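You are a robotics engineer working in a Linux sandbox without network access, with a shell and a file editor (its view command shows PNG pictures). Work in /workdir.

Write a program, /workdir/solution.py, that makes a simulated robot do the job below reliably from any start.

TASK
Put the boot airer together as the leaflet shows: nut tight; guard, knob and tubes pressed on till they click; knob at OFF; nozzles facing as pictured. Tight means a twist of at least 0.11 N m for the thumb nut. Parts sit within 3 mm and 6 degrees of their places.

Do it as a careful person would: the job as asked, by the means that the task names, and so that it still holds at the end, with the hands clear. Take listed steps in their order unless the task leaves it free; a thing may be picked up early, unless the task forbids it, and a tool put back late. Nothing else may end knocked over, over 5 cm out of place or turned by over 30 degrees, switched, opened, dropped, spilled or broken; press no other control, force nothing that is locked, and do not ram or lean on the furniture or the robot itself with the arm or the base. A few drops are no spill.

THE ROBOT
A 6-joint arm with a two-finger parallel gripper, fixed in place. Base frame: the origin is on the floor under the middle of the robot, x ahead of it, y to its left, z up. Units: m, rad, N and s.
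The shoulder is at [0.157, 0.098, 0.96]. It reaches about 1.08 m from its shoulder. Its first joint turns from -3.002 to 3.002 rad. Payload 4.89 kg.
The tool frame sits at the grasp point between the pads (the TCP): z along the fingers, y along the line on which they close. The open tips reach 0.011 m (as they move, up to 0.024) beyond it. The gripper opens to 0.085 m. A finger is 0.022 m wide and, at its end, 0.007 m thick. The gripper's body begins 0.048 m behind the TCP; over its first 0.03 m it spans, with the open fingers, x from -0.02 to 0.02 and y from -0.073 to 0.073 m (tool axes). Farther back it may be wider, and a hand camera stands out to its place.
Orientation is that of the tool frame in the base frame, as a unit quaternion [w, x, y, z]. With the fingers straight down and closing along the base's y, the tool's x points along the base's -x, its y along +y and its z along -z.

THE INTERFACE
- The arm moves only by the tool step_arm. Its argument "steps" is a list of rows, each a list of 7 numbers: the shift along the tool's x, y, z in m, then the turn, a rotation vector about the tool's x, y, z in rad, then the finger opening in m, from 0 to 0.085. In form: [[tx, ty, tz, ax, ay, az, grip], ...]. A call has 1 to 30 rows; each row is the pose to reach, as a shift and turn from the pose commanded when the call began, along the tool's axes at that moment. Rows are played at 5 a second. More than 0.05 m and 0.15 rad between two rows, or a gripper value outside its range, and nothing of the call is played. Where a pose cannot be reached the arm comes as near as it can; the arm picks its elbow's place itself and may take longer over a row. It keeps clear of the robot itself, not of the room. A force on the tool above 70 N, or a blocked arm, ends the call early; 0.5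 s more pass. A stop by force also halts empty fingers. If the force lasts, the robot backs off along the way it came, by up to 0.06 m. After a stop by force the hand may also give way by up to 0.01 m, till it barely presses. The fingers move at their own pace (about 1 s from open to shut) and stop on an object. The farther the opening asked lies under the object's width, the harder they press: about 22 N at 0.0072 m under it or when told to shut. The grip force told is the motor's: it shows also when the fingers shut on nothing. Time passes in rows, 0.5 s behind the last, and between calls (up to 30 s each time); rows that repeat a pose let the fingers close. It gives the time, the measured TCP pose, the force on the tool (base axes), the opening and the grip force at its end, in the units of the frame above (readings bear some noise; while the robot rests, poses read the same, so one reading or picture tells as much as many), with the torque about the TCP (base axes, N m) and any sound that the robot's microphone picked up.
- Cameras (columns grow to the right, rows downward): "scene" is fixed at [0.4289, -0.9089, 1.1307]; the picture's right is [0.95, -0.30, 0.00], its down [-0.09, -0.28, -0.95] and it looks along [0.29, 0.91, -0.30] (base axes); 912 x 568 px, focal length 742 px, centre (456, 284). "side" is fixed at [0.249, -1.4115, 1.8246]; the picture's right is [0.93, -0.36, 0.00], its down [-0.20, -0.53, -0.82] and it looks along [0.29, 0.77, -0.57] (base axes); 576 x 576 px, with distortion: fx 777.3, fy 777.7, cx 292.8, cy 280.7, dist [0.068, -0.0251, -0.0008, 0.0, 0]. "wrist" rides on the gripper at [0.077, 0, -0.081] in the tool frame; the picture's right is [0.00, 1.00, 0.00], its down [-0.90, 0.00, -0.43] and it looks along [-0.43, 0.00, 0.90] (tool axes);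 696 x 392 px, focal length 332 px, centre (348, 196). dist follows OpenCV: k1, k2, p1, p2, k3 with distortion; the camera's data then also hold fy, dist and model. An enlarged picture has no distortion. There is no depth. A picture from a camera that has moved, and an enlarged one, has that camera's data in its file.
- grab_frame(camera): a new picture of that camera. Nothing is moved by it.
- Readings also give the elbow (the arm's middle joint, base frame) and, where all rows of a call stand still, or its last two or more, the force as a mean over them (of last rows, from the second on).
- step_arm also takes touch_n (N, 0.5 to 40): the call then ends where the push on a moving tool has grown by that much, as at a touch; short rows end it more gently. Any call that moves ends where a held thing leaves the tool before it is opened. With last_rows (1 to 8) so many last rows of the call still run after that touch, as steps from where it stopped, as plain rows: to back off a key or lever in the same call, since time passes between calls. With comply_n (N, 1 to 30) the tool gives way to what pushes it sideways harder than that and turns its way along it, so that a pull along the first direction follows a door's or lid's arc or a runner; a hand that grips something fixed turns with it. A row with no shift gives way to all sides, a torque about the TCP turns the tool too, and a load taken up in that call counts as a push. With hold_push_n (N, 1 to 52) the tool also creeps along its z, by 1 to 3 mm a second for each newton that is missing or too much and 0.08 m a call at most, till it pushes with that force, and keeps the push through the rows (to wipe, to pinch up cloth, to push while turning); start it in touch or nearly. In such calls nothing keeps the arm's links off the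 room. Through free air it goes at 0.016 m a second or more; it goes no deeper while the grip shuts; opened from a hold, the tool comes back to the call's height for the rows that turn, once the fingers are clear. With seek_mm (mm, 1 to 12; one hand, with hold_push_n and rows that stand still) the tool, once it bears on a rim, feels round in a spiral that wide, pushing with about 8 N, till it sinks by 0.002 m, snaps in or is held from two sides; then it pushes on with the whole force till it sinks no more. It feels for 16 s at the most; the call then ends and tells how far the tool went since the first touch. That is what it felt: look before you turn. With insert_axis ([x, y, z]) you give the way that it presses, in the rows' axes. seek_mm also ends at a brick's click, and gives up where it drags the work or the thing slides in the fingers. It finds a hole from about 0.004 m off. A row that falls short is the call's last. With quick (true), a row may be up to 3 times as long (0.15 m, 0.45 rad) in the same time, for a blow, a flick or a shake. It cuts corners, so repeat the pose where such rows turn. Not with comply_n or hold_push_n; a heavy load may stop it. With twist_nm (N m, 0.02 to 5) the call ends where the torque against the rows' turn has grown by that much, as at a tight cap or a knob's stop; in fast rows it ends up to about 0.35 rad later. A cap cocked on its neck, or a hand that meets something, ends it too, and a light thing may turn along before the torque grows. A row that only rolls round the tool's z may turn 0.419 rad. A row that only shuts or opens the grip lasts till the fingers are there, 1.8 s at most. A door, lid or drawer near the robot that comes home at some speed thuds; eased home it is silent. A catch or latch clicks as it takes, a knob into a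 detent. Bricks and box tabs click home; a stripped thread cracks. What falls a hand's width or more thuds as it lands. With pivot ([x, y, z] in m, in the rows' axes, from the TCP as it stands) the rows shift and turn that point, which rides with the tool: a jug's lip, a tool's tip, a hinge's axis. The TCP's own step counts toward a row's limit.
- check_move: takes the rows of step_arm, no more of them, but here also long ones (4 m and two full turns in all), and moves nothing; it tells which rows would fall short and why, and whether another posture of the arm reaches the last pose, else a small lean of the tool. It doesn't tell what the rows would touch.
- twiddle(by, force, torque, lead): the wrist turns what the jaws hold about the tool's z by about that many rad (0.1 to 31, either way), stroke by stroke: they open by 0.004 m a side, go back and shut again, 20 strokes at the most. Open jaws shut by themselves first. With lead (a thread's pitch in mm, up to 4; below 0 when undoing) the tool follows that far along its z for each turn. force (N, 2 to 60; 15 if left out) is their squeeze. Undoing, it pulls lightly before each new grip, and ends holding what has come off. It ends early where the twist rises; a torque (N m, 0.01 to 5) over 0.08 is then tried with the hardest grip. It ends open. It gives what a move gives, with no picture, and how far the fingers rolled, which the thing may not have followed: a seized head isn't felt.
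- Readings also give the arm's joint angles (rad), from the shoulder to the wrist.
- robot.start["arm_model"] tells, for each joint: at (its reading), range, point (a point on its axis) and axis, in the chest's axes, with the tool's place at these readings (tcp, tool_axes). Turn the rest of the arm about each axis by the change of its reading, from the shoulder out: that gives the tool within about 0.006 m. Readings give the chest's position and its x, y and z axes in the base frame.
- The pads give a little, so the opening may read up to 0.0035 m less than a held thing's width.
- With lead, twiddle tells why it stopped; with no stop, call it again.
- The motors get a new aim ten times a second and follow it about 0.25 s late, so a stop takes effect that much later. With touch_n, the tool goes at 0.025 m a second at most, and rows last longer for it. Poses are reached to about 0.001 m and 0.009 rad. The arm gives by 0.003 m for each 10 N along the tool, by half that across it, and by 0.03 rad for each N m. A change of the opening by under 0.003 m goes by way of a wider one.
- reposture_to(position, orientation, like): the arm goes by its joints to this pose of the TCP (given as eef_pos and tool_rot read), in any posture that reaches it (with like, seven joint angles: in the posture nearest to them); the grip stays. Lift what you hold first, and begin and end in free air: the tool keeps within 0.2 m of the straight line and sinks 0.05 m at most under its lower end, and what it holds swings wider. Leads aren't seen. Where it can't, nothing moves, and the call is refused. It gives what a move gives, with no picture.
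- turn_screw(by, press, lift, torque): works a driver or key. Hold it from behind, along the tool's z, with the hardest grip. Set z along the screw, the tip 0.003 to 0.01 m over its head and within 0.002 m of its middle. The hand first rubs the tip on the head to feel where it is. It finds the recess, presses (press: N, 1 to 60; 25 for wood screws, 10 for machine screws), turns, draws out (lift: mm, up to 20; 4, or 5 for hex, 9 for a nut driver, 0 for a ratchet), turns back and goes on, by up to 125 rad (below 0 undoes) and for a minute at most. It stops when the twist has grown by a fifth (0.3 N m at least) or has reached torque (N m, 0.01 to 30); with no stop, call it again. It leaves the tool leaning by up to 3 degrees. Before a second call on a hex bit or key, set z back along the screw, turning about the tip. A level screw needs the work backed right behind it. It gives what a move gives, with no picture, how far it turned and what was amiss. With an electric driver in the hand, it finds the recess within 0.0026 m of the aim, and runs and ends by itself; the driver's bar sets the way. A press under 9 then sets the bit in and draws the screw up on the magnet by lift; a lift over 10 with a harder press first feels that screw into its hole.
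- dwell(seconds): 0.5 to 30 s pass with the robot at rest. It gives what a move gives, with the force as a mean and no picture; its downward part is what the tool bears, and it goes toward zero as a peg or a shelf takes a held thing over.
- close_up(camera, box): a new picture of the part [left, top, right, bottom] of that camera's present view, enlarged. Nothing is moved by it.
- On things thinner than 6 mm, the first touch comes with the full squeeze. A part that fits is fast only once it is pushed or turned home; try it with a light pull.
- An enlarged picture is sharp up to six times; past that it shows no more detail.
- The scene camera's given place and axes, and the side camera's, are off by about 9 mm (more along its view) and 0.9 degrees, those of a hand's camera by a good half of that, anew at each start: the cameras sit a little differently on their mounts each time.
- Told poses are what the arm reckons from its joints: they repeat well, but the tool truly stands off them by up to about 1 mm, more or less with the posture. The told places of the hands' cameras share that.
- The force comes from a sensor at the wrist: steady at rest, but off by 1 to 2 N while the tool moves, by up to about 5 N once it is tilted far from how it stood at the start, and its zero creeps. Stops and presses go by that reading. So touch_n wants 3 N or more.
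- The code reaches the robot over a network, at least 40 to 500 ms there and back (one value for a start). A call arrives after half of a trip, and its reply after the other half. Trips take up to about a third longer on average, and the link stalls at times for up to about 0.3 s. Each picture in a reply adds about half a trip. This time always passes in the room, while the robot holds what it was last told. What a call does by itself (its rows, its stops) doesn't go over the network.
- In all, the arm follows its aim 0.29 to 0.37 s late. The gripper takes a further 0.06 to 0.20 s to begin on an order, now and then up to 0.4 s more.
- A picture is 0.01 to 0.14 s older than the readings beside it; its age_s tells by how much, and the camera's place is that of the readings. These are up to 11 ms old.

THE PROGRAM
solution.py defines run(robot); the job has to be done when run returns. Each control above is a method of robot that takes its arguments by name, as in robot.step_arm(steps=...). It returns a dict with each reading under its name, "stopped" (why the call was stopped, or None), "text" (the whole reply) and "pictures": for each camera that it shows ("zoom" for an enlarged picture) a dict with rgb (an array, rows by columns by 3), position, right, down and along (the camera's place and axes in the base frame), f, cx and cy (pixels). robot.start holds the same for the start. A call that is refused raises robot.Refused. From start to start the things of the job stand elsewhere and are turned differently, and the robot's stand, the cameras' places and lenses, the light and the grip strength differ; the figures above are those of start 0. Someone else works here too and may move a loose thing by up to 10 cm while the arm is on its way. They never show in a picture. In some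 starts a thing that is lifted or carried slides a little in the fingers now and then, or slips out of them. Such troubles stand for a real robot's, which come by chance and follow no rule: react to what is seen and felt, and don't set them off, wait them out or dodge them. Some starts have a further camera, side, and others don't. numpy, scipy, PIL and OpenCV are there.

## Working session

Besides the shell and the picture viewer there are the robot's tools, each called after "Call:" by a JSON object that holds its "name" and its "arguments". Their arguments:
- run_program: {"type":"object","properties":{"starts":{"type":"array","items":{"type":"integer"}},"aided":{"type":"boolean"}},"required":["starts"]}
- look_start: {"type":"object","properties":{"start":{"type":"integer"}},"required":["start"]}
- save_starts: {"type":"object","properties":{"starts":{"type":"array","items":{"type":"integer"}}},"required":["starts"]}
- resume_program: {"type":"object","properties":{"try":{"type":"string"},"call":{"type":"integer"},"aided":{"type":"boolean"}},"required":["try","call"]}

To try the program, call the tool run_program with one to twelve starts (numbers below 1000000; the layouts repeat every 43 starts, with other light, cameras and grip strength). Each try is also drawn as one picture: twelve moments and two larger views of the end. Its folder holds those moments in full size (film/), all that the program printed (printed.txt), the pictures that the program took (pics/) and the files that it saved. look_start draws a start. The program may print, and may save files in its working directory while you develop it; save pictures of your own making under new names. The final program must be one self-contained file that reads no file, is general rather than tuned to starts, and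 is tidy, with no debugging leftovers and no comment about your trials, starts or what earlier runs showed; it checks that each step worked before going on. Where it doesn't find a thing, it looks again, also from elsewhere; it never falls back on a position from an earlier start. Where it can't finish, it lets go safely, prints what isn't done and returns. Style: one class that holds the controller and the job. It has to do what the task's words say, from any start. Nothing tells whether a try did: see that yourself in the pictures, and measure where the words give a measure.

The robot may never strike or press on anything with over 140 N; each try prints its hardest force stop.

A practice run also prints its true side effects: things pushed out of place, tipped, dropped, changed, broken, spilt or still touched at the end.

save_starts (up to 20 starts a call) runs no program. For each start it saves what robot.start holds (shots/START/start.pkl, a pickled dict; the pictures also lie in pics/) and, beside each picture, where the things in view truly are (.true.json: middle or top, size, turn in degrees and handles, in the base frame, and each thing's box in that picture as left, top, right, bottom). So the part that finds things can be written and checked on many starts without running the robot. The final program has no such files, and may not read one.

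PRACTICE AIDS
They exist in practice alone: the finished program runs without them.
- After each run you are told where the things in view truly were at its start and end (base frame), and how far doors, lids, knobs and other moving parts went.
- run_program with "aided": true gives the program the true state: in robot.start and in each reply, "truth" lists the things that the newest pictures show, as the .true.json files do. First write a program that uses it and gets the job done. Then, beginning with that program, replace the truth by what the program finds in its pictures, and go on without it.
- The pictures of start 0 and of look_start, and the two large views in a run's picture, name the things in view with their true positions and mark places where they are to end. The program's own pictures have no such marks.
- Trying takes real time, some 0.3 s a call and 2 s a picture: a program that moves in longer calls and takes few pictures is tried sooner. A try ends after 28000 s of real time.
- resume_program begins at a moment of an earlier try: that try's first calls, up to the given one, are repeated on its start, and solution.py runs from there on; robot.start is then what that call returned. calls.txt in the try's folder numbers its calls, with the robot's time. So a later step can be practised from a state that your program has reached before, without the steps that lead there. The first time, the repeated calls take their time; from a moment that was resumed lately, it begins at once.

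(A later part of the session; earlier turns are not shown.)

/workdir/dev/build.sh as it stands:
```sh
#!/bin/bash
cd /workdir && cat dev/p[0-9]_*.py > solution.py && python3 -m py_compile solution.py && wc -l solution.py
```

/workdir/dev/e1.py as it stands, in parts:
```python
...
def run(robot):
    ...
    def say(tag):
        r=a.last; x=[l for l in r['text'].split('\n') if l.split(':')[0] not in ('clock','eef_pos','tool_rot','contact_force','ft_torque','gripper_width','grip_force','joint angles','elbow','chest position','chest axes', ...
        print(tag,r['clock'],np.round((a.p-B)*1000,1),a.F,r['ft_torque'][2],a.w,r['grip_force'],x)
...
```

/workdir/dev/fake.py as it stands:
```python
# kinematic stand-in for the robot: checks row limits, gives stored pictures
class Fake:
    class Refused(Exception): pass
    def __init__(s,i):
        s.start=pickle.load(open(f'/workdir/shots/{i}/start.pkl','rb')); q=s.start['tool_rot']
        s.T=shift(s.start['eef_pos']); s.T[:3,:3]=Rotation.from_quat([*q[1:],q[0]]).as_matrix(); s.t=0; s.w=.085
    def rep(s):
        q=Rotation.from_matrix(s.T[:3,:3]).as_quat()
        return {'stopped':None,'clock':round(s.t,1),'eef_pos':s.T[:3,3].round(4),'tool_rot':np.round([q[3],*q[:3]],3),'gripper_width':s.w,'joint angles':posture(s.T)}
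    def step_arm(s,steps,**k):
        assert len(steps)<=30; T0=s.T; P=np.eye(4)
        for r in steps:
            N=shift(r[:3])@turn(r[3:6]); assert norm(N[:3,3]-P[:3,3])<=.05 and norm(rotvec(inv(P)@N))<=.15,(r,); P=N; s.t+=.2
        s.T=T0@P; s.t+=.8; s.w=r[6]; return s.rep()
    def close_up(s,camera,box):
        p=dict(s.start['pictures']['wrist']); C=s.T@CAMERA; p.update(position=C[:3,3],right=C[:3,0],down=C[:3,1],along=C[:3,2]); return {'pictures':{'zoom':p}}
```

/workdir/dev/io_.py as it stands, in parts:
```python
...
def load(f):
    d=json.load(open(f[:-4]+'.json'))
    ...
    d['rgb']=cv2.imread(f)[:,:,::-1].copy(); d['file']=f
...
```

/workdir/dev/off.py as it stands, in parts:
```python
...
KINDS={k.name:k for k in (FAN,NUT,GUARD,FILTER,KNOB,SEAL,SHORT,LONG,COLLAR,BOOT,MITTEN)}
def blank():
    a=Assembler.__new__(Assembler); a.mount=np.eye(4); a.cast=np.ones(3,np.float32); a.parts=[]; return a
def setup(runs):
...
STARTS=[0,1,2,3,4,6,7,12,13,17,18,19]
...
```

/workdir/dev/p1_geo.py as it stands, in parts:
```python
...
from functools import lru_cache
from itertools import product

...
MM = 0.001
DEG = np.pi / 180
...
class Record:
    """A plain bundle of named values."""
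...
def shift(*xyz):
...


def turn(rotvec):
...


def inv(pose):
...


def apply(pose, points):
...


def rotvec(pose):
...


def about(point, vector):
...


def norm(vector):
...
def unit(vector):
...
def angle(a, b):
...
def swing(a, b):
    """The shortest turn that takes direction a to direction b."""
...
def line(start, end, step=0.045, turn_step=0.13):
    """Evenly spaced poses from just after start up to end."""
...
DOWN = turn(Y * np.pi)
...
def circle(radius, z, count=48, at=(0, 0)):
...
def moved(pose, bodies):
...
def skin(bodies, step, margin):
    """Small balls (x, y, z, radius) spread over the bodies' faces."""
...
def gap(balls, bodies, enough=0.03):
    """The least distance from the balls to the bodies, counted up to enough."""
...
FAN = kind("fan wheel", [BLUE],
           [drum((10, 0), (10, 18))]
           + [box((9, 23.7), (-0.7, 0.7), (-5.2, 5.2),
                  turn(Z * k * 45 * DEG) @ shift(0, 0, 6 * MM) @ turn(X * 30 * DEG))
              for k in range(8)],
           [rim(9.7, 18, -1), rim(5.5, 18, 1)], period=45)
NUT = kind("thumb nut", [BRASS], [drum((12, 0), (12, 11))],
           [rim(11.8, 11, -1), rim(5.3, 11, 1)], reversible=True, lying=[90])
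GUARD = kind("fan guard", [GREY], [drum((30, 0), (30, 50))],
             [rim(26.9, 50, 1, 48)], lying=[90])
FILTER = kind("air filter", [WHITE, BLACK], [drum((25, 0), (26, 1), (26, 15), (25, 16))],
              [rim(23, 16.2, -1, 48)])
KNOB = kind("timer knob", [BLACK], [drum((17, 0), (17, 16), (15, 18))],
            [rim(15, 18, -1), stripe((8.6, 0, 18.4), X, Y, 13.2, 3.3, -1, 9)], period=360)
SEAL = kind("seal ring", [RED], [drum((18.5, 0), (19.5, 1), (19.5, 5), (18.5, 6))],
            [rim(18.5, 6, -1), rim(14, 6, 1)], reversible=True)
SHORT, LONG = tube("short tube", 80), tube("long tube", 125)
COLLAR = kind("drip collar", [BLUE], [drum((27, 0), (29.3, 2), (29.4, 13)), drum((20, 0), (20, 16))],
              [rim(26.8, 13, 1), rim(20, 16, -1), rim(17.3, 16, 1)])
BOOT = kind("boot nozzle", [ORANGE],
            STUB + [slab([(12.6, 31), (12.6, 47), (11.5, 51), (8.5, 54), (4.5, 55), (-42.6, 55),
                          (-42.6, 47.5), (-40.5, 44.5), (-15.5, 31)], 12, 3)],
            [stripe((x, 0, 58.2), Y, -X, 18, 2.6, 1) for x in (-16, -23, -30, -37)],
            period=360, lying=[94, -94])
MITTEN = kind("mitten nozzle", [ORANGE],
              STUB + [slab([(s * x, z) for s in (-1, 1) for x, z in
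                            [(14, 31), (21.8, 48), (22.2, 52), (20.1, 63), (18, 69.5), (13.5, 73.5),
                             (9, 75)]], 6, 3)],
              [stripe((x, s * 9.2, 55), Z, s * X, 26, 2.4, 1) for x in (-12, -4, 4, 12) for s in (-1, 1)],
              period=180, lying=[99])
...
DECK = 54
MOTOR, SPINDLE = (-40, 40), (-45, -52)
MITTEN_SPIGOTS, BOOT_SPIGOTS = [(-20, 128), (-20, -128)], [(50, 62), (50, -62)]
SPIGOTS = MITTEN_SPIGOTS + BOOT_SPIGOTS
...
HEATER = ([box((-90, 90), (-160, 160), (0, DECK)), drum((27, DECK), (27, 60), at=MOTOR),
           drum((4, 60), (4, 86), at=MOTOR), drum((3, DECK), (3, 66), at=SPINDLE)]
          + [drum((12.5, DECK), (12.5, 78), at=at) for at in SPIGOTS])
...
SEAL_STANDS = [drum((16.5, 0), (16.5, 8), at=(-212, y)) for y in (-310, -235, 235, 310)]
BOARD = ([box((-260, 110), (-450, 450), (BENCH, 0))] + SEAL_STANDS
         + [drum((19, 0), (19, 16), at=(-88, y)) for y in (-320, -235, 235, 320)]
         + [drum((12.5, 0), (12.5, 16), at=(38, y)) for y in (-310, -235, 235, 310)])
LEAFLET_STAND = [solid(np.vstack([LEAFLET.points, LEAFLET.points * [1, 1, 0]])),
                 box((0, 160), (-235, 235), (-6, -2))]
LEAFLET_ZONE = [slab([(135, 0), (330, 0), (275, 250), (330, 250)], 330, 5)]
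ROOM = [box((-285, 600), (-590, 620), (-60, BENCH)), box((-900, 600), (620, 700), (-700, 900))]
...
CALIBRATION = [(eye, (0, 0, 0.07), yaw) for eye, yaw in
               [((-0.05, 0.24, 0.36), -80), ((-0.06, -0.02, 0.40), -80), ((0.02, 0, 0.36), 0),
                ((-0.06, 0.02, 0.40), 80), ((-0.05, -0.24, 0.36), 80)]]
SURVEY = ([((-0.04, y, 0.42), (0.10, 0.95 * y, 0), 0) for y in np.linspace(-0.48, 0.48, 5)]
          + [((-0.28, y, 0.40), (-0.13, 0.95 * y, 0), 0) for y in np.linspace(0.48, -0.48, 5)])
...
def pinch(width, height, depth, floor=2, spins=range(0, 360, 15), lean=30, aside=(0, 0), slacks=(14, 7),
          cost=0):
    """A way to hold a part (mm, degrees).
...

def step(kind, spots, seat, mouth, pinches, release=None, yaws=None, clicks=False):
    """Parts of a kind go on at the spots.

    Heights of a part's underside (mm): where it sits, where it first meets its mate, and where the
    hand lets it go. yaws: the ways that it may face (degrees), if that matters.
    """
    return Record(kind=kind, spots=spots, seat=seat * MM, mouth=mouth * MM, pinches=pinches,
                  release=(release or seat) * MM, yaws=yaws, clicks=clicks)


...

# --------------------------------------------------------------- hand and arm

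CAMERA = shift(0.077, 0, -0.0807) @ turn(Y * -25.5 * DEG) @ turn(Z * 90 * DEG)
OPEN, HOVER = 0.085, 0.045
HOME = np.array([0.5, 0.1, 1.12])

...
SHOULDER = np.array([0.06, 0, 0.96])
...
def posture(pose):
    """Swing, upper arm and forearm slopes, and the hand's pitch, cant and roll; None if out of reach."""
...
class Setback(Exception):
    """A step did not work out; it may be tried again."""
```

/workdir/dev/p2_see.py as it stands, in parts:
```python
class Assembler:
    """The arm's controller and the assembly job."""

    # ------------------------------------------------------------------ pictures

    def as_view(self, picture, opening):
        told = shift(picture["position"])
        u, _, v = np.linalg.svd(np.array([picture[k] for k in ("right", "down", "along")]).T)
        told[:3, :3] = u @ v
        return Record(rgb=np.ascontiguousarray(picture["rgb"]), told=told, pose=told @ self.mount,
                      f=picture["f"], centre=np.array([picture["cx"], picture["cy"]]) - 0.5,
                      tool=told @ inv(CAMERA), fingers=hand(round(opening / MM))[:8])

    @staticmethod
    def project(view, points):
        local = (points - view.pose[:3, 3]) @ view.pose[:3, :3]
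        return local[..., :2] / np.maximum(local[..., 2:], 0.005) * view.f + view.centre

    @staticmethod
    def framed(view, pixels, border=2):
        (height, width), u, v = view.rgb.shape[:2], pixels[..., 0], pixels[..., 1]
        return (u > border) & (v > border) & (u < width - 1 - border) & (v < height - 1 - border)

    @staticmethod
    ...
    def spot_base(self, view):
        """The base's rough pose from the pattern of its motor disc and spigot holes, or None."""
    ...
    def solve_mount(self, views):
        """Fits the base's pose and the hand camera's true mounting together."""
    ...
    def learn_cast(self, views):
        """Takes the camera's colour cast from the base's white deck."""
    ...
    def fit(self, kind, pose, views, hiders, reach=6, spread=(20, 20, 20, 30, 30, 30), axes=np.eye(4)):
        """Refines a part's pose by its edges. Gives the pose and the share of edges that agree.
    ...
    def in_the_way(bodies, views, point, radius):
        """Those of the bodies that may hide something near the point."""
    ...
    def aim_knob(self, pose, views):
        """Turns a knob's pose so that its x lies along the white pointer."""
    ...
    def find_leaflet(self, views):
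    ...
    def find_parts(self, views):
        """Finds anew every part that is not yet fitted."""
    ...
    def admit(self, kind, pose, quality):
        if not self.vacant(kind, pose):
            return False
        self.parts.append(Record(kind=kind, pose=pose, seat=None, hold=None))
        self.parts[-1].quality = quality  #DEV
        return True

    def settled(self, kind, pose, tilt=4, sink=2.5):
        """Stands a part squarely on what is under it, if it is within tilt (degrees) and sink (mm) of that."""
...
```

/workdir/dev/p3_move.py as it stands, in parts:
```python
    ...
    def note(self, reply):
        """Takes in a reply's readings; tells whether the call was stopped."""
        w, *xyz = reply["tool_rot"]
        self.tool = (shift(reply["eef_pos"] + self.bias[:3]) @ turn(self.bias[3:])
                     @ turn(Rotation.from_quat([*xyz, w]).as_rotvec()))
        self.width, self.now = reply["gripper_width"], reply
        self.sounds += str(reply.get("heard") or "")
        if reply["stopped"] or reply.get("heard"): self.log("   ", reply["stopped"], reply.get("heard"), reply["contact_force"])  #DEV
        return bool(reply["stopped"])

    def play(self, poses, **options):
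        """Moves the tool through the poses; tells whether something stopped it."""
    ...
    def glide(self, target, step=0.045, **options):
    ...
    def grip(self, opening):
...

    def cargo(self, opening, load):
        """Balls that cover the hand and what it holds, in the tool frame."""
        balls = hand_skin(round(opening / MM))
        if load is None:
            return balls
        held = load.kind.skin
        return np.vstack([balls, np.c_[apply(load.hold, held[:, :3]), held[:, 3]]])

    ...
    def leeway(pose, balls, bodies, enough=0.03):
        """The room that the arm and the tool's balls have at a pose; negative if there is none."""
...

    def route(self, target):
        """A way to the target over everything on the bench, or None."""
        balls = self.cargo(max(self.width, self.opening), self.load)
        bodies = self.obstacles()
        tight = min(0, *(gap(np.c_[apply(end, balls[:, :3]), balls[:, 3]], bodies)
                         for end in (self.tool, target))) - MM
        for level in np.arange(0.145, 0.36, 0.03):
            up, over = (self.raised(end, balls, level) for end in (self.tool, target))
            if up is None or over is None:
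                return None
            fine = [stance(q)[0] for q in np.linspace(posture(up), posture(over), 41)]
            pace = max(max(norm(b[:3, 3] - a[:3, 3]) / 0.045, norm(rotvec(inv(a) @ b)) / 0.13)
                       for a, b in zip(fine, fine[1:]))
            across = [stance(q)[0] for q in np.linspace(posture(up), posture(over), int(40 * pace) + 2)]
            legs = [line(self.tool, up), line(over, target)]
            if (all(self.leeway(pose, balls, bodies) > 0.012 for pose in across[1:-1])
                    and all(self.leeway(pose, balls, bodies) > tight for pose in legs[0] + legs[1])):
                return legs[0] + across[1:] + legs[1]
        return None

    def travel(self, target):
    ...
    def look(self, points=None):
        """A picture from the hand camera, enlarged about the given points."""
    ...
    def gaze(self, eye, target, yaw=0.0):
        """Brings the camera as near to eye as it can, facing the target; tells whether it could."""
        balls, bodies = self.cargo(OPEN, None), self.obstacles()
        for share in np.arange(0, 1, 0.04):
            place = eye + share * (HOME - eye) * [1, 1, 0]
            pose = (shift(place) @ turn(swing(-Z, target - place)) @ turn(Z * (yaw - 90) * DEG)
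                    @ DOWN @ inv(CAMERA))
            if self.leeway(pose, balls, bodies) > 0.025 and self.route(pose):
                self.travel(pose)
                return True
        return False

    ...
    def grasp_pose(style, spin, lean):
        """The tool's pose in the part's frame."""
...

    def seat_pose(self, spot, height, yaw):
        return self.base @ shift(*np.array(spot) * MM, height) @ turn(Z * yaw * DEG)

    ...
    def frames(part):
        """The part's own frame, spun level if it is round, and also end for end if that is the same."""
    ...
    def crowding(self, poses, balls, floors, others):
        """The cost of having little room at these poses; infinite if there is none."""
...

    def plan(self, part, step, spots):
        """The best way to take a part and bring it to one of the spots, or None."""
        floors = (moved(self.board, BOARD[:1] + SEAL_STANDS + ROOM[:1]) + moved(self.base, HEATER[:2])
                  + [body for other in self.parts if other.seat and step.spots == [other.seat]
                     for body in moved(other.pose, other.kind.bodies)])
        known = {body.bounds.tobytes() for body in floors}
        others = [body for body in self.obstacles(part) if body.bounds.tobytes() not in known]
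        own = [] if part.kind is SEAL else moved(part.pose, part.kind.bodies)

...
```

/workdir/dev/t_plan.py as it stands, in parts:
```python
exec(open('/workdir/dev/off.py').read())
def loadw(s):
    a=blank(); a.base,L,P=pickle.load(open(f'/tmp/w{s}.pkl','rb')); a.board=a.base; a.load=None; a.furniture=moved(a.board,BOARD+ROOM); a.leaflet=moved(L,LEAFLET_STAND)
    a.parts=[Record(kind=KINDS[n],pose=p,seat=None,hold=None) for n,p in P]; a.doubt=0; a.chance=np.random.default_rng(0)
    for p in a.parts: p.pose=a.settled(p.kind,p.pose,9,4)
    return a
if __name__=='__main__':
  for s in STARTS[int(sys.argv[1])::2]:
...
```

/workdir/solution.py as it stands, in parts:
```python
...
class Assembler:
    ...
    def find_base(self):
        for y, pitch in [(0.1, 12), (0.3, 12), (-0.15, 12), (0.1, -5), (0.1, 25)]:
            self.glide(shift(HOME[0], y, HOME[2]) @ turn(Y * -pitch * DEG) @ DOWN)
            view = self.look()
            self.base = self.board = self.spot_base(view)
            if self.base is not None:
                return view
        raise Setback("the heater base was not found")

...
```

```bash
cd /workdir && python3 - <<'E'
s=open('/workdir/dev/p3_move.py').read()
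i=s.index("    def plan(self, part, step, spots):")
s=s[:i]+'''    def choose_grasp(self, part, placing, limit=np.inf):
        """The cheapest way to take a part, or None; placing gives a grasp's further cost and its goal."""
        own = [] if part.kind is SEAL else moved(part.pose, part.kind.bodies)
        floors, others = self.floors() + own, self.clutter(part)
        options = []
        for frame, style in product(self.frames(part), PINCHES[part.kind]):
            for spin, lean in product(style.spins, style.leans):
                tool = frame @ self.grasp_pose(style, spin, lean)
                if tool[2, 2] < -0.55 and abs(tool[2, 1]) < 0.6 and posture(tool) is not None:
                    cost = (style.cost + abs(lean) / 12 + angle(tool[:3, 2], -Z) ** 2 * 4
                            + 4 * abs(tool[2, 1]) + 0.3 * angle(tool[:3, 1], Y)
                            + self.doubt * self.chance.random())
                    options += [(cost + 2 * n, frame, style, spin, lean, style.width + slack * MM)
                                for n, slack in enumerate(style.slacks)]
        best = None
        for cost, frame, style, spin, lean, opening in sorted(options, key=lambda entry: entry[0]):
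            if cost >= limit:
                break
            grasp = self.grasp_pose(style, spin, lean)
            cost += self.crowding([frame @ grasp @ shift(-Z * back) for back in (0, 0.02, HOVER)],
                                  self.cargo(opening), floors, others)
            if cost < limit:
                cost += self.crowding([shift(Z * up) @ frame @ grasp for up in (0.03, 0.06)],
                                      self.cargo(style.width, Record(kind=part.kind, hold=inv(grasp))),
                                      floors[:1], others) / 2
            if cost < limit:
                extra, goal = placing(frame, style, spin, lean, opening)
                if cost + extra < limit:
                    limit = cost + extra
                    best = Record(cost=limit, part=part, frame=frame, grasp=grasp, opening=opening,
                                  width=style.width, goal=goal)
                    best.info = (PINCHES[part.kind].index(style), float(spin), lean, round(opening / MM))  #DEV
        return best

    def plan_fitting(self, part, step, spots, limit=np.inf):
        """A plan to bring a part to one of the spots; its goal is (spot, yaw)."""
        floors, others = self.floors(), self.clutter(part)

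        @lru_cache(maxsize=None)
        def trouble(style, spin, lean, opening, spot):
            down, above = (self.seat_pose(spot, 0, height) @ self.grasp_pose(style, spin, lean)
                           for height in (step.release, step.hover + 0.01))
            return (self.crowding([down, above, down @ shift(-Z * HOVER)], self.cargo(opening), floors, others)
                    + 0.8 * angle(down[:3, 1], Y) + 2 * max(0, -down[2, 0]))

        def placing(_, style, spin, lean, opening):
            return min((trouble(style, (spin + yaw) % 360, lean, opening, spot), (spot, yaw))
                       for spot in spots for yaw in step.yaws or range(0, 360, 15))

        return self.choose_grasp(part, placing, limit)

    def plan_moving(self, part, place):
        """A plan to set a part down at another place; its goal is the part's pose there."""
        floors, others = self.floors(), self.clutter(part)

        def placing(frame, style, spin, lean, opening):
            goal = place @ inv(part.pose) @ frame
            down = shift(Z * MM) @ goal @ self.grasp_pose(style, spin, lean)
            poses = [down, shift(Z * HOVER) @ down, down @ shift(-Z * HOVER)]
            return self.crowding(poses, self.cargo(opening), floors, others), goal

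        return self.choose_grasp(part, placing)

    def free_places(self, part):
        """Poses on clear patches of the board for a part that keeps its tilt, its top toward the arm."""
        middle = apply(part.pose, part.kind.middle)
        bodies = self.clutter(part) + moved(self.base, HEATER) + moved(self.board, SEAL_STANDS)
        for spin, patch in product((0, 50, -50, 100, -100), PATCHES):
            patch = apply(self.board, np.array([*patch, 0]) * MM)
            heading = swing(part.pose[:3, 2] * [1, 1, 0], (SHOULDER - patch) * [1, 1, 0])
            place = shift(patch) @ turn(heading + Z * spin * DEG) @ shift(-middle) @ part.pose
            place[2, 3] += patch[2] - apply(place, part.kind.points)[:, 2].min()
            balls = np.c_[apply(place, part.kind.skin[:, :3]), part.kind.skin[:, 3]]
            if gap(balls, bodies) > 0.018:
                yield place
'''
s=s.replace("def seat_pose(self, spot, height, yaw):","def seat_pose(self, spot, yaw, height):")
s=s.replace("    def cargo(self, opening, load):","    @staticmethod\n    def cargo(opening, load=None):")
s=s.replace("    @staticmethod\n    def grasp_pose(","    @staticmethod\n    @lru_cache(maxsize=None)\n    def grasp_pose(").replace("self.cargo(OPEN, None)","self.cargo(OPEN)")
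open('/workdir/dev/p3_move.py','w').write(s)

s=open('/workdir/dev/p1_geo.py').read()
i=s.index("def step(kind"); j=s.index("# --------------------------------------------------------------- hand and arm")
s=s[:i]+'''PINCHES = {
    FAN: [pinch(47, 7, 4.5, spins=range(0, 360, 45)), pinch(19.5, 16, 3.5, 12.5, lean=0, cost=6)],
    NUT: [pinch(23.5, 7, 5, lean=20)],
    GUARD: [pinch(59.5, 38, 10, lean=40)],
    KNOB: [pinch(33.5, 10, 7, spins=np.arange(11.25, 360, 22.5), lean=40)],
    FILTER: [pinch(52, 12, 3.3, 8.7, lean=20)],
    SEAL: [pinch(12, 4.5, 2.3, lean=10, aside=(0, 13.2), slacks=[7.5])],
    SHORT: [pinch(32, 64 - 16 * n, 8, lean=90, cost=1.6 * n) for n in range(3)],
    LONG: [pinch(32, 109 - 16 * n, 8, lean=90, cost=1.6 * n) for n in range(4)],
    COLLAR: [pinch(58, 8, 5.5)],
    MITTEN: [pinch(18, 60, 10, spins=[0, 180], lean=50), pinch(50.5, 51, 7, spins=[90, 270], lean=90, cost=4)],
    BOOT: [pinch(30, 47, 8, spins=[90 - 90 * s], lean=50, aside=(-5 * s, 0)) for s in (1, -1)]
    + [pinch(61, 47, 7, spins=[90 * s], lean=90, aside=(0, 15 * s), cost=4) for s in (1, -1)]}


def step(kind, spots, seat, mouth, release=None, yaws=None, clicks=False):
    """Parts of a kind go on at the spots.

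    Heights of a part's underside (mm): where it sits, where it first meets its mate, and where the
    hand lets it go. yaws: the ways that it may face (degrees), if that matters.
    """
    return Record(kind=kind, spots=spots, seat=seat * MM, mouth=mouth * MM, hover=(max(mouth, 78) + 14) * MM,
                  release=(release or seat) * MM, yaws=yaws, clicks=clicks)


STEPS = [step(FAN, [MOTOR], 60, 86),
         step(NUT, [MOTOR], 78, 86, release=84),
         step(GUARD, [MOTOR], DECK, 86, clicks=True),
         step(KNOB, [SPINDLE], DECK, 66, yaws=[0], clicks=True),
         step(FILTER, [MOTOR], 97, 104),
         step(SEAL, SPIGOTS, DECK, 78, release=77),
         step(SHORT, MITTEN_SPIGOTS, 60, 78, clicks=True),
         step(LONG, BOOT_SPIGOTS, 60, 78, clicks=True),
         step(COLLAR, BOOT_SPIGOTS, 60, 185, release=124),
         step(MITTEN, MITTEN_SPIGOTS, 122, 140, yaws=[90, 270]),
         step(BOOT, BOOT_SPIGOTS, 167, 185, yaws=[0])]


'''+s[j:]
s=s.replace("LEAFLET_STAND = ","PATCHES = [(-170, y) for y in (0, 60, -60, 120, -120)] + list(product((-160, -20), (-390, 390)))\nLEAFLET_STAND = ")
open('/workdir/dev/p1_geo.py','w').write(s)
E
cat > dev/p4_job.py <<'E'

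    # ------------------------------------------------------------- knowing the bench

    def __init__(self, robot):
        self.robot, self.sounds, self.bias = robot, "", np.zeros(6)
        self.shots = 0  #DEV
        self.note(robot.start)
        self.opening, self.load = OPEN, None
        self.mount, self.cast, self.white = np.eye(4), np.ones(3, np.float32), 210.0
        self.lens = self.as_view(robot.start["pictures"]["wrist"], self.width)
        self.base = self.board = None
        self.parts, self.leaflet = [], []
        self.doubt, self.chance = 0, np.random.default_rng(0)

    def log(self, *words):  #DEV
        with open("log.txt", "a") as f:  #DEV
            print(f"{self.now['clock']:.0f} #{self.shots}", *words, file=f)  #DEV
  #DEV
    def tell(self, pose, frame):  #DEV
        d = inv(frame) @ pose  #DEV
        return "[" + " ".join(f"{v:.1f}" for v in d[:3, 3] / MM) + " | " + " ".join(f"{v:.1f}" for v in rotvec(d) / DEG) + "]"  #DEV
  #DEV
    def keep(self, tag, kind, before, pose, quality, views):  #DEV
        import pickle  #DEV
        with open("fits.pkl", "ab") as f:  #DEV
            pickle.dump(dict(tag=tag, kind=kind.name, before=before, pose=pose, quality=quality, views=[v.number for v in views], width=self.width, tool=self.tool, base=self.base, board=self.board, mount=self.mount, cast=self.cast, white=self.white, bias=self.bias, leaflet=[b.points for b in self.leaflet], parts=[(p.kind.name, p.pose, p.seat) for p in self.parts]), f)  #DEV
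  #DEV
    def floors(self):
        """The solids that parts rest on, which the fingers may come close to."""
        return moved(self.board, BOARD[:1] + SEAL_STANDS + ROOM[:1]) + moved(self.base, HEATER)

    def clutter(self, but=None):
        """All other solids, save the part in the hand and the one given."""
        return (moved(self.board, BOARD[5:] + ROOM[1:]) + self.leaflet
                + [body for part in self.parts if part is not but and part is not self.load
                   for body in moved(part.pose, part.kind.bodies)])

    def obstacles(self, but=None):
        return self.floors() + self.clutter(but)

    def find_base(self):
        for y, pitch in [(0.1, 12), (0.3, 12), (-0.15, 12), (0.1, -5), (0.1, 25)]:
            self.glide(shift(HOME[0], y, HOME[2]) @ turn(Y * -pitch * DEG) @ DOWN)
            view = self.look()
            self.base = self.board = self.spot_base(view)
            if self.base is not None:
                return view
        raise Setback("the heater base was not found")

    def tour(self, stops):
        """Pictures from the camera stops; after a setback the stops are shifted a little."""
        self.opening = OPEN
        offset = min(self.doubt, 3) * self.chance.uniform(-0.02, 0.02, 3) * [1, 1, 0]
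        return [self.look() for eye, target, yaw in stops
                if self.gaze(apply(self.board, eye + offset), apply(self.board, target), yaw)]

    def survey(self, views=()):
        self.find_parts([*views, *self.tour(SURVEY)])

    def get_bearings(self):
        """Finds the base, calibrates the hand camera on it and finds the parts."""
        views = [self.find_base()]
        self.leaflet = moved(self.board, LEAFLET_ZONE)
        for self.doubt in range(3):
            views += self.tour(CALIBRATION)
            if self.solve_mount(views):
                break
        else:
            raise Setback("the hand camera could not be calibrated")
        self.board, self.doubt = self.base, 0
        overview = self.tour(SURVEY)
        self.solve_mount(views + overview)
        self.board = self.base
        self.learn_cast(views + overview)
        leaflet = self.find_leaflet(overview[:5])
        if leaflet is not None:
            self.leaflet = moved(leaflet, LEAFLET_STAND)
        self.find_parts(views + overview)
        self.log("base", self.tell(self.base, np.eye(4)), "mount", self.tell(self.mount, np.eye(4)), leaflet is not None)  #DEV

    # -------------------------------------------------------------- handling parts

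    def close_look(self, kind, pose, margin=0.008):
        middle = apply(pose, kind.middle)
        points = apply(pose, kind.points)
        return self.look(points + unit(points - middle) * margin)

    def refit(self, part, start, views, nudges, spread, axes=np.eye(4)):
        """Fits a part near a pose, trying nudged starts as long as the fit is poor."""
        kind, middle = part.kind, apply(start, part.kind.middle)
        hiders = self.in_the_way(self.obstacles(part), views, middle, kind.size + 0.01)
        best = start, 0.0
        for way, spin in [(0 * Z, 0 * Z), *nudges]:
            pose = shift(way * MM) @ about(middle, spin * DEG) @ start
            pose, quality = self.fit(kind, pose, views, hiders, 5, spread, axes)
            if kind is KNOB:
                pose = self.aim_knob(pose, views)
            pose, quality = self.fit(kind, pose, views, hiders, 2.5, spread, axes)
            if quality > best[1] + 0.03:
                best = pose, quality
            if best[1] > 0.75:
                break
        return best

    def inspect(self, part, views):
        """Measures a loose part in close views; tells whether it is about where it was thought to be."""
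        nudges = [(0 * Z, s * 25 * axis) for axis in (X, Y) for s in (-1, 1)]
        nudges += [(s * 7 * axis, 0 * Z) for axis in (X, Y) for s in (-1, 1)]
        pose, quality = self.refit(part, part.pose, views, nudges, (8, 8, 3, 10, 10, 20))
        self.log("  inspect", round(quality, 2), self.tell(pose, part.pose), self.tell(pose, self.board)); self.keep("inspect", part.kind, part.pose, pose, quality, views)  #DEV
        if quality < 0.45:
            raise Setback(f"the {part.kind.name} is not where it was")
        before, part.pose = part.pose, self.settled(part.kind, pose)
        return norm(apply(part.pose, part.kind.points) - apply(before, part.kind.points)).max() < 3 * MM

    def pick(self, plan, planner):
        """Looks closely at a part, plans anew if need be, and takes it. Gives the plan that was used."""
        part, views = plan.part, []
        for _ in range(4):
            self.log("plan", part.kind.name, round(plan.cost, 1), plan.info, plan.goal if len(plan.goal) == 2 else "aside")  #DEV
            part.pose, self.opening = plan.frame, plan.opening
            far, near = (part.pose @ plan.grasp @ shift(-Z * back) for back in (0.13, HOVER))
            if not views and self.is_clear(line(near, far, 0.02)) and self.route(far):
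                self.travel(far)
                views.append(self.close_look(part.kind, part.pose))
                if not self.inspect(part, views):
                    plan = planner()
                    if plan is None:
                        break
                    continue
                self.glide(part.pose @ plan.grasp @ shift(-Z * HOVER))
            else:
                self.travel(near)
            views.append(self.close_look(part.kind, part.pose))
            if self.inspect(part, views):
                self.take(plan)
                return plan
            plan = planner()
            if plan is None:
                break
        raise Setback(f"no way was found to take the {part.kind.name}")

    def take(self, plan):
        part = plan.part
        grasp = part.pose @ plan.grasp
        close = grasp @ shift(-Z * 0.03)
        self.glide(close)
        if self.glide(grasp, 0.005, touch_n=5) and norm(self.tool[:3, 3] - grasp[:3, 3]) > 2.5 * MM:
            self.glide(close)
            raise Setback(f"the fingers met something at the {part.kind.name}")
        self.grip(plan.width - SQUEEZE)
        self.log("  grip", self.tell(self.tool, grasp), self.width, self.now["grip_force"])  #DEV
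        if abs(self.width - plan.width) > 4.5 * MM:
            self.grip(plan.opening)
            self.glide(close)
            raise Setback(f"the {part.kind.name} was missed")
        self.load, part.hold, part.opening = part, inv(plan.grasp), plan.opening
        self.glide(shift(Z * 0.03) @ self.tool, 0.012)

    def check_hold(self):
        """Measures how the part sits in the fingers; gives how far it has slid."""
        part = self.load
        if self.width < self.opening + 1.5 * MM:
            raise Setback(f"the {part.kind.name} slipped from the fingers")
        start = self.tool @ part.hold
        view = self.close_look(part.kind, start, 0.012)
        across, along = self.tool[:3, 1], start[:3, 2]
        axes = np.eye(4)
        axes[:3, :3] = np.c_[unit(np.cross(across, along)), across, along]
        nudges = [(way * size, 0 * Z) for way in (along, axes[:3, 0]) for size in (-7, 7)]
        nudges += [(0 * Z, across * s * 14) for s in (-1, 1)] + [(-14 * Z, 0 * Z)]
        pose, quality = self.refit(part, start, [view], nudges, (5, 1.5, 5, 2, 6, 10), axes)
        self.log("  hold", round(quality, 2), self.tell(pose @ inv(part.hold), self.tool), self.width); self.keep("hold", part.kind, start, pose, quality, [view])  #DEV
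        if quality < 0.4:
            return 0.0
        part.hold = inv(self.tool) @ pose
        return norm(pose[:3, 3] - start[:3, 3])

    def let_go(self):
        part, self.load = self.load, None
        part.pose = self.tool @ part.hold
        self.grip(part.opening)
        self.glide(self.tool @ shift(-Z * HOVER), 0.02)

    def set_down(self, place):
        """Stands the held part at a pose on the bench."""
        self.travel(shift(Z * 0.03) @ place @ inv(self.load.hold))
        self.check_hold()
        self.glide(shift(-Z * 3 * MM) @ place @ inv(self.load.hold), 0.003, touch_n=4)
        self.let_go()

    def move_aside(self, part, suits=lambda place: True):
        """Moves a part to a clear patch that suits; tells whether there was one."""
        for place in self.free_places(part):
            plan = self.plan_moving(part, place)
            if plan and suits(place):
                carry = place @ inv(part.pose)
                self.set_down(self.pick(plan, lambda: self.plan_moving(part, carry @ part.pose)).goal)
                return True
        return False

    def make_reachable(self, part, step, spots):
        """Lays an awkward part where it can be taken well, or else moves a neighbour away."""
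        def suits(place):
            before, part.pose = part.pose, place
            plan = self.plan_fitting(part, step, spots, AWKWARD - 1)
            part.pose = before
            return plan is not None

        if self.move_aside(part, suits):
            return True
        middle = apply(part.pose, part.kind.middle)
        neighbours = sorted((other for other in self.parts if other is not part and not other.seat),
                            key=lambda other: norm(other.pose[:3, 3] - middle) - other.kind.height)
        return any(self.move_aside(other, lambda place: norm(place[:3, 3] - middle) > 0.13)
                   for other in neighbours[:2] if norm(other.pose[:3, 3] - middle) < 0.13)

    # ---------------------------------------------------------------- fitting parts

    def height(self):
        """How high the held part's underside is over the board."""
        return (inv(self.base) @ self.tool @ self.load.hold)[2, 3]

    def lower(self, height, force, pace=0.003):
        """Lowers the held part straight down to a height or till it pushes with the force."""
        stopped = self.glide(shift(self.base[:3, 2] * (height - self.height())) @ self.tool, pace, touch_n=force)
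        self.log("  lower", force, stopped, self.tell(self.tool @ self.load.hold, self.base), self.width)  #DEV
        return stopped

    def insert(self, step, spot, yaw):
        """Brings the held part over its mate and feels it in, down to where it is let go."""
        def over(offset, height):
            return shift(offset) @ self.seat_pose(spot, yaw, height) @ inv(self.load.hold)

        self.travel(over(0 * Z, step.hover))
        self.sounds = ""
        for offset in [0 * Z, 0 * Z, *circle(1.3, 0, 6), *circle(2.6, 0, 8)]:
            if self.check_hold() > 3 * MM:
                self.glide(over(offset, step.hover))
                self.check_hold()
            if posture(over(offset, step.release)) is None:
                break
            self.glide(over(offset, step.mouth + 4 * MM))
            self.glide(over(offset, step.mouth + 4 * MM))
            self.lower(step.release - (0 if step.kind is COLLAR else 4 * MM), 5)
            if "snap" in self.sounds or self.height() < max(step.mouth - 5 * MM, step.release + 3.5 * MM):
                return
            self.glide(over(offset, step.hover))
        raise Setback(f"the {step.kind.name} would not go on")

    def press_home(self, step):
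        """Presses the held part on till it clicks; without a click, a light pull has to show it fast."""
        for force in (10, 18, 26, 35):
            if "snap" in self.sounds:
                return
            self.lower(self.height() - 0.004 - force * 0.0003, force, 0.002)
        if "snap" not in self.sounds and not self.glide(shift(Z * 0.004) @ self.tool, 0.001, touch_n=4):
            raise Setback(f"the {step.kind.name} did not click")

    def tighten(self, nut):
        """Starts the held nut on its thread, then runs it down tight from straight above."""
        axis = self.seat_pose(MOTOR, 0, 0)[:3, 3]
        stroke = [shift(-Z * PITCH * spin / 2 / np.pi) @ about(axis, -Z * spin) @ self.tool
                  for spin in np.arange(1, 20) * 0.135]
        stroke = list(takewhile(lambda pose: posture(pose) is not None, stroke))
        self.play(stroke)
        height = min(self.height(), 0.086)
        self.log("  started", len(stroke), self.height(), self.now["contact_force"], self.now["ft_torque"])  #DEV
        self.load = None
        self.grip(0.036)
        self.glide(self.seat_pose(MOTOR, 0, height) @ self.grasp_pose(PINCHES[NUT][0], 0, 0))
        for _ in range(5):
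            self.note(self.robot.twiddle(by=31, force=15, torque=TIGHT, lead=PITCH / MM))
            self.log("  twiddle", self.tell(self.tool, self.base), self.now["stopped"], self.now["text"][:400].replace("\n", "; "), self.now["text"][-300:].replace("\n", "; "), list(self.now))  #DEV
            if self.now["stopped"]:
                break
        self.grip(0.036)
        self.glide(self.tool @ shift(-Z * HOVER))

    def is_seated(self, part, step, spot, yaw):
        """Looks at a part that was put on; keeps its pose as seen and tells whether it sits right."""
        seat = self.seat_pose(spot, yaw, step.seat)
        if part.kind.period:
            seat = seat @ turn(Z * rotvec(inv(seat) @ part.pose)[2] * (step.yaws is None))
        views = [self.close_look(part.kind, seat, 0.012)]
        nudges = [(Z * up, 0 * Z) for up in (6, 12, 18, 24)]
        pose, quality = self.refit(part, seat, views, nudges, (0.5, 0.5, 8, 3, 3, 20))
        self.log("  seated", round(quality, 2), self.tell(pose, seat)); self.keep("seated", part.kind, seat, pose, quality, views)  #DEV
        part.pose = seat
        return True

    def fit_next(self, step, spots):
        """Fits one more part of a step, the most awkward first, or makes it easier to take."""
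        parts = [part for part in self.parts if part.kind is step.kind and not part.seat]
        if not parts:
            raise Setback(f"a {step.kind.name} was not found")
        plans = [plan for plan in (self.plan_fitting(part, step, spots, AWKWARD) for part in parts) if plan]
        if not plans and self.make_reachable(parts[0], step, spots):
            return
        plan = max(plans, key=lambda plan: plan.cost) if plans else self.plan_fitting(parts[0], step, spots)
        if plan is None:
            raise Setback(f"the {step.kind.name} cannot be taken")
        part = plan.part
        spot, yaw = self.pick(plan, lambda: self.plan_fitting(part, step, spots)).goal
        self.insert(step, spot, yaw)
        if step.clicks:
            self.press_home(step)
        if part.kind is NUT:
            self.tighten(part)
        else:
            self.let_go()
        if self.is_seated(part, step, spot, yaw):
            part.seat = spot

    def recover(self):
        """Frees the hand after a setback."""
        if self.load and self.width > self.opening + 1.5 * MM:
            self.set_down(self.load.pose)
        self.load = None

    def free_spots(self, step):
        taken = [part.seat for part in self.parts if part.kind is step.kind]
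        return [spot for spot in step.spots if spot not in taken]

    def do_step(self, step):
        self.doubt, fresh = 0, True
        for _ in range(3 * len(step.spots) + 4):
            try:
                if not fresh:
                    self.recover()
                    self.survey()
                self.fit_next(step, self.free_spots(step))
                fresh = True
            except Setback as setback:
                print(f"Trying again: {setback}.")
                self.log("SETBACK", setback)  #DEV
                self.doubt, fresh = self.doubt + 1, False
            if not self.free_spots(step):
                return
        raise Setback(f"the {step.kind.name} could not be fitted")

    def work(self):
        try:
            self.get_bearings()
            for step in STEPS:
                self.do_step(step)
        except Setback as setback:
            print(f"Stopped: {setback}.")
            self.recover()
        self.opening = OPEN
        self.travel(shift(HOME) @ DOWN)
        missing = [f"{len(self.free_spots(step))} {step.kind.name}" for step in STEPS if self.free_spots(step)]
        print("Not fitted: " + ", ".join(missing) + "." if missing else "The boot airer is assembled.")


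def run(robot):
    Assembler(robot).work()
E
python3 - <<'E'
s=open('/workdir/dev/p1_geo.py').read()
s=s.replace("from itertools import product","from itertools import product, takewhile")
s=s.replace("OPEN, HOVER = 0.085, 0.045\n","OPEN, HOVER, SQUEEZE = 0.085, 0.045, 0.008\n")
s=s.replace("STEPS = [step(FAN","PITCH, TIGHT = 1.25 * MM, 0.16\nAWKWARD = 14\nSTEPS = [step(FAN")
open('/workdir/dev/p1_geo.py','w').write(s)
s=open('/workdir/dev/p3_move.py').read()
s=s.replace('''    def route(self, target):
        """A way to the target over everything on the bench, or None."""
''','''    def is_clear(self, poses):
        balls, bodies = self.cargo(max(self.width, self.opening), self.load), self.obstacles()
        return all(self.leeway(pose, balls, bodies) > 0 for pose in poses)

    def route(self, target):
        """A way to the target, over everything on the bench unless it is close by; None if there is none."""
        if len(line(self.tool, target)) < 4 and self.is_clear(line(self.tool, target, 0.01)):
            return line(self.tool, target)
''')
open('/workdir/dev/p3_move.py','w').write(s)
s=open('/workdir/dev/p2_see.py').read()
s=s.replace("self.parts.append(Record(kind=kind, pose=pose, seat=None, hold=None))\n        self.parts[-1].quality = quality  #DEV","self.parts.append(Record(kind=kind, pose=self.settled(kind, pose, 9, 4), seat=None))\n        self.parts[-1].quality = quality; self.log('found', kind.name, round(quality, 2), self.tell(pose, self.board))  #DEV")
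open('/workdir/dev/p2_see.py','w').write(s)
s=open('/workdir/dev/off.py').read()
s=s.replace("a.parts=[]; return a","a.parts=[]; a.log=lambda *x:None; a.load=None; return a")
open('/workdir/dev/off.py','w').write(s)
E
cat > dev/t_job.py <<'E'
# dry run of the job logic on stored worlds with a kinematic robot and perfect vision
exec(open('/workdir/dev/off.py').read()); exec(open('/workdir/dev/fake.py').read())
class F(Fake):
    def rep(s):
        r=super().rep(); r.update(heard='snap',text='',grip_force=0,contact_force=0,ft_torque=0)
        if s.held: r['gripper_width']=s.w+.008
        return r
    held=False
    def step_arm(s,steps,**k):
        if not any(steps[0][:6]) and len(steps)==2 and steps[0][6]!=s.w: s.held=steps[0][6]<s.w
        return super().step_arm(steps,**k)
    def twiddle(s,**k): r=s.rep(); r['stopped']='tight'; r['text']='tight'; return r
def dry(W,s=0):
    a=Assembler(F(s)); out=[]
    def log(*w):
        if w[0]=='SETBACK' or (w[0]=='plan' and (w[2]>5 or w[4]=='aside')): out.append(' '.join(map(str,w[1:])))
    a.log=log; a.keep=lambda *x:None; a.refit=lambda part,start,*x:(start,1.0)
    def gb():
        a.base,L,P=W; a.board=a.base; a.leaflet=moved(L,LEAFLET_STAND)
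        a.parts=[Record(kind=KINDS[n],pose=a.settled(KINDS[n],p,9,4),seat=None) for n,p in P]
    a.get_bearings=gb; a.survey=lambda:None; t=time.time()
    with contextlib.redirect_stdout(io.StringIO()) as o: a.work()
    return f'{time.time()-t:.0f}s sim {a.robot.t:.0f}',out,o.getvalue()[-60:].strip()
if __name__=='__main__':
    os.chdir('/tmp')
    for s in STARTS[int(sys.argv[1])::2]: print(s,*dry(pickle.load(open(f'/tmp/w{s}.pkl','rb')),s),flush=True)
E
export OMP_NUM_THREADS=1 OPENBLAS_NUM_THREADS=1; dev/build.sh; (python3 dev/t_job.py 0 & python3 dev/t_job.py 1; wait) 2>&1 | tail -30 | cut -c1-420
```

```text
1390 solution.py
1 11s sim 458 ['short tube 6.8 (0, 0.0, 70, 46) ((-20, 128), 30)', 'mitten nozzle 5.5 (1, 270.0, 10, 64) ((-20, -128), 90)'] The boot airer is assembled.
0 12s sim 506 ['long tube 8.2 (0, 0.0, 80, 46) ((50, -62), 255)', 'mitten nozzle 5.5 (1, 270.0, -10, 64) ((-20, -128), 90)', 'boot nozzle 12.2 (3, -90.0, -90, 75) aside', 'boot nozzle 12.3 (2, 90.0, 40, 75) ((50, 62), 0)'] The boot airer is assembled.
3 10s sim 449 [] The boot airer is assembled.
2 11s sim 483 ['mitten nozzle 11.7 (1, 270.0, -90, 64) aside', 'mitten nozzle 13.7 (1, 270.0, -70, 64) ((-20, 128), 90)'] The boot airer is assembled.
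4 10s sim 465 ['long tube 7.4 (0, 0.0, 60, 46) ((50, 62), 300)'] The boot airer is assembled.
6 13s sim 377 ['the mitten nozzle cannot be taken', 'the mitten nozzle cannot be taken', 'the mitten nozzle cannot be taken', 'the mitten nozzle cannot be taken', 'the mitten nozzle cannot be taken', 'the mitten nozzle cannot be taken', 'the mitten nozzle cannot be taken', 'the mitten nozzle cannot be taken', 'the mitten nozzle cannot be taken'] not be fitted.
Not fitted: 1 mitten nozzle, 2 boot nozzle.
12 9s sim 452 ['short tube 7.2 (0, 0.0, 50, 46) ((-20, 128), 315)'] The boot airer is assembled.
7 12s sim 453 ['short tube 12.8 (2, 0.0, 70, 46) ((-20, -128), 240)'] The boot airer is assembled.
17 9s sim 455 ['long tube 7.2 (0, 0.0, 70, 46) ((50, -62), 300)'] The boot airer is assembled.
13 9s sim 462 [] The boot airer is assembled.
19 10s sim 459 [] The boot airer is assembled.
18 26s sim 383 ['long tube 7.0 (0, 0.0, 60, 46) ((50, -62), 300)', 'the mitten nozzle cannot be taken', 'the mitten nozzle cannot be taken', 'the mitten nozzle cannot be taken', 'the mitten nozzle cannot be taken', 'the mitten nozzle cannot be taken', 'the mitten nozzle cannot be taken', 'the mitten nozzle cannot be taken', 'the mitten nozzle cannot be taken', 'the mitten nozzle cannot be taken'] not be fitted.
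Not fitted: 1 mitten nozzle, 2 boot nozzle.
```

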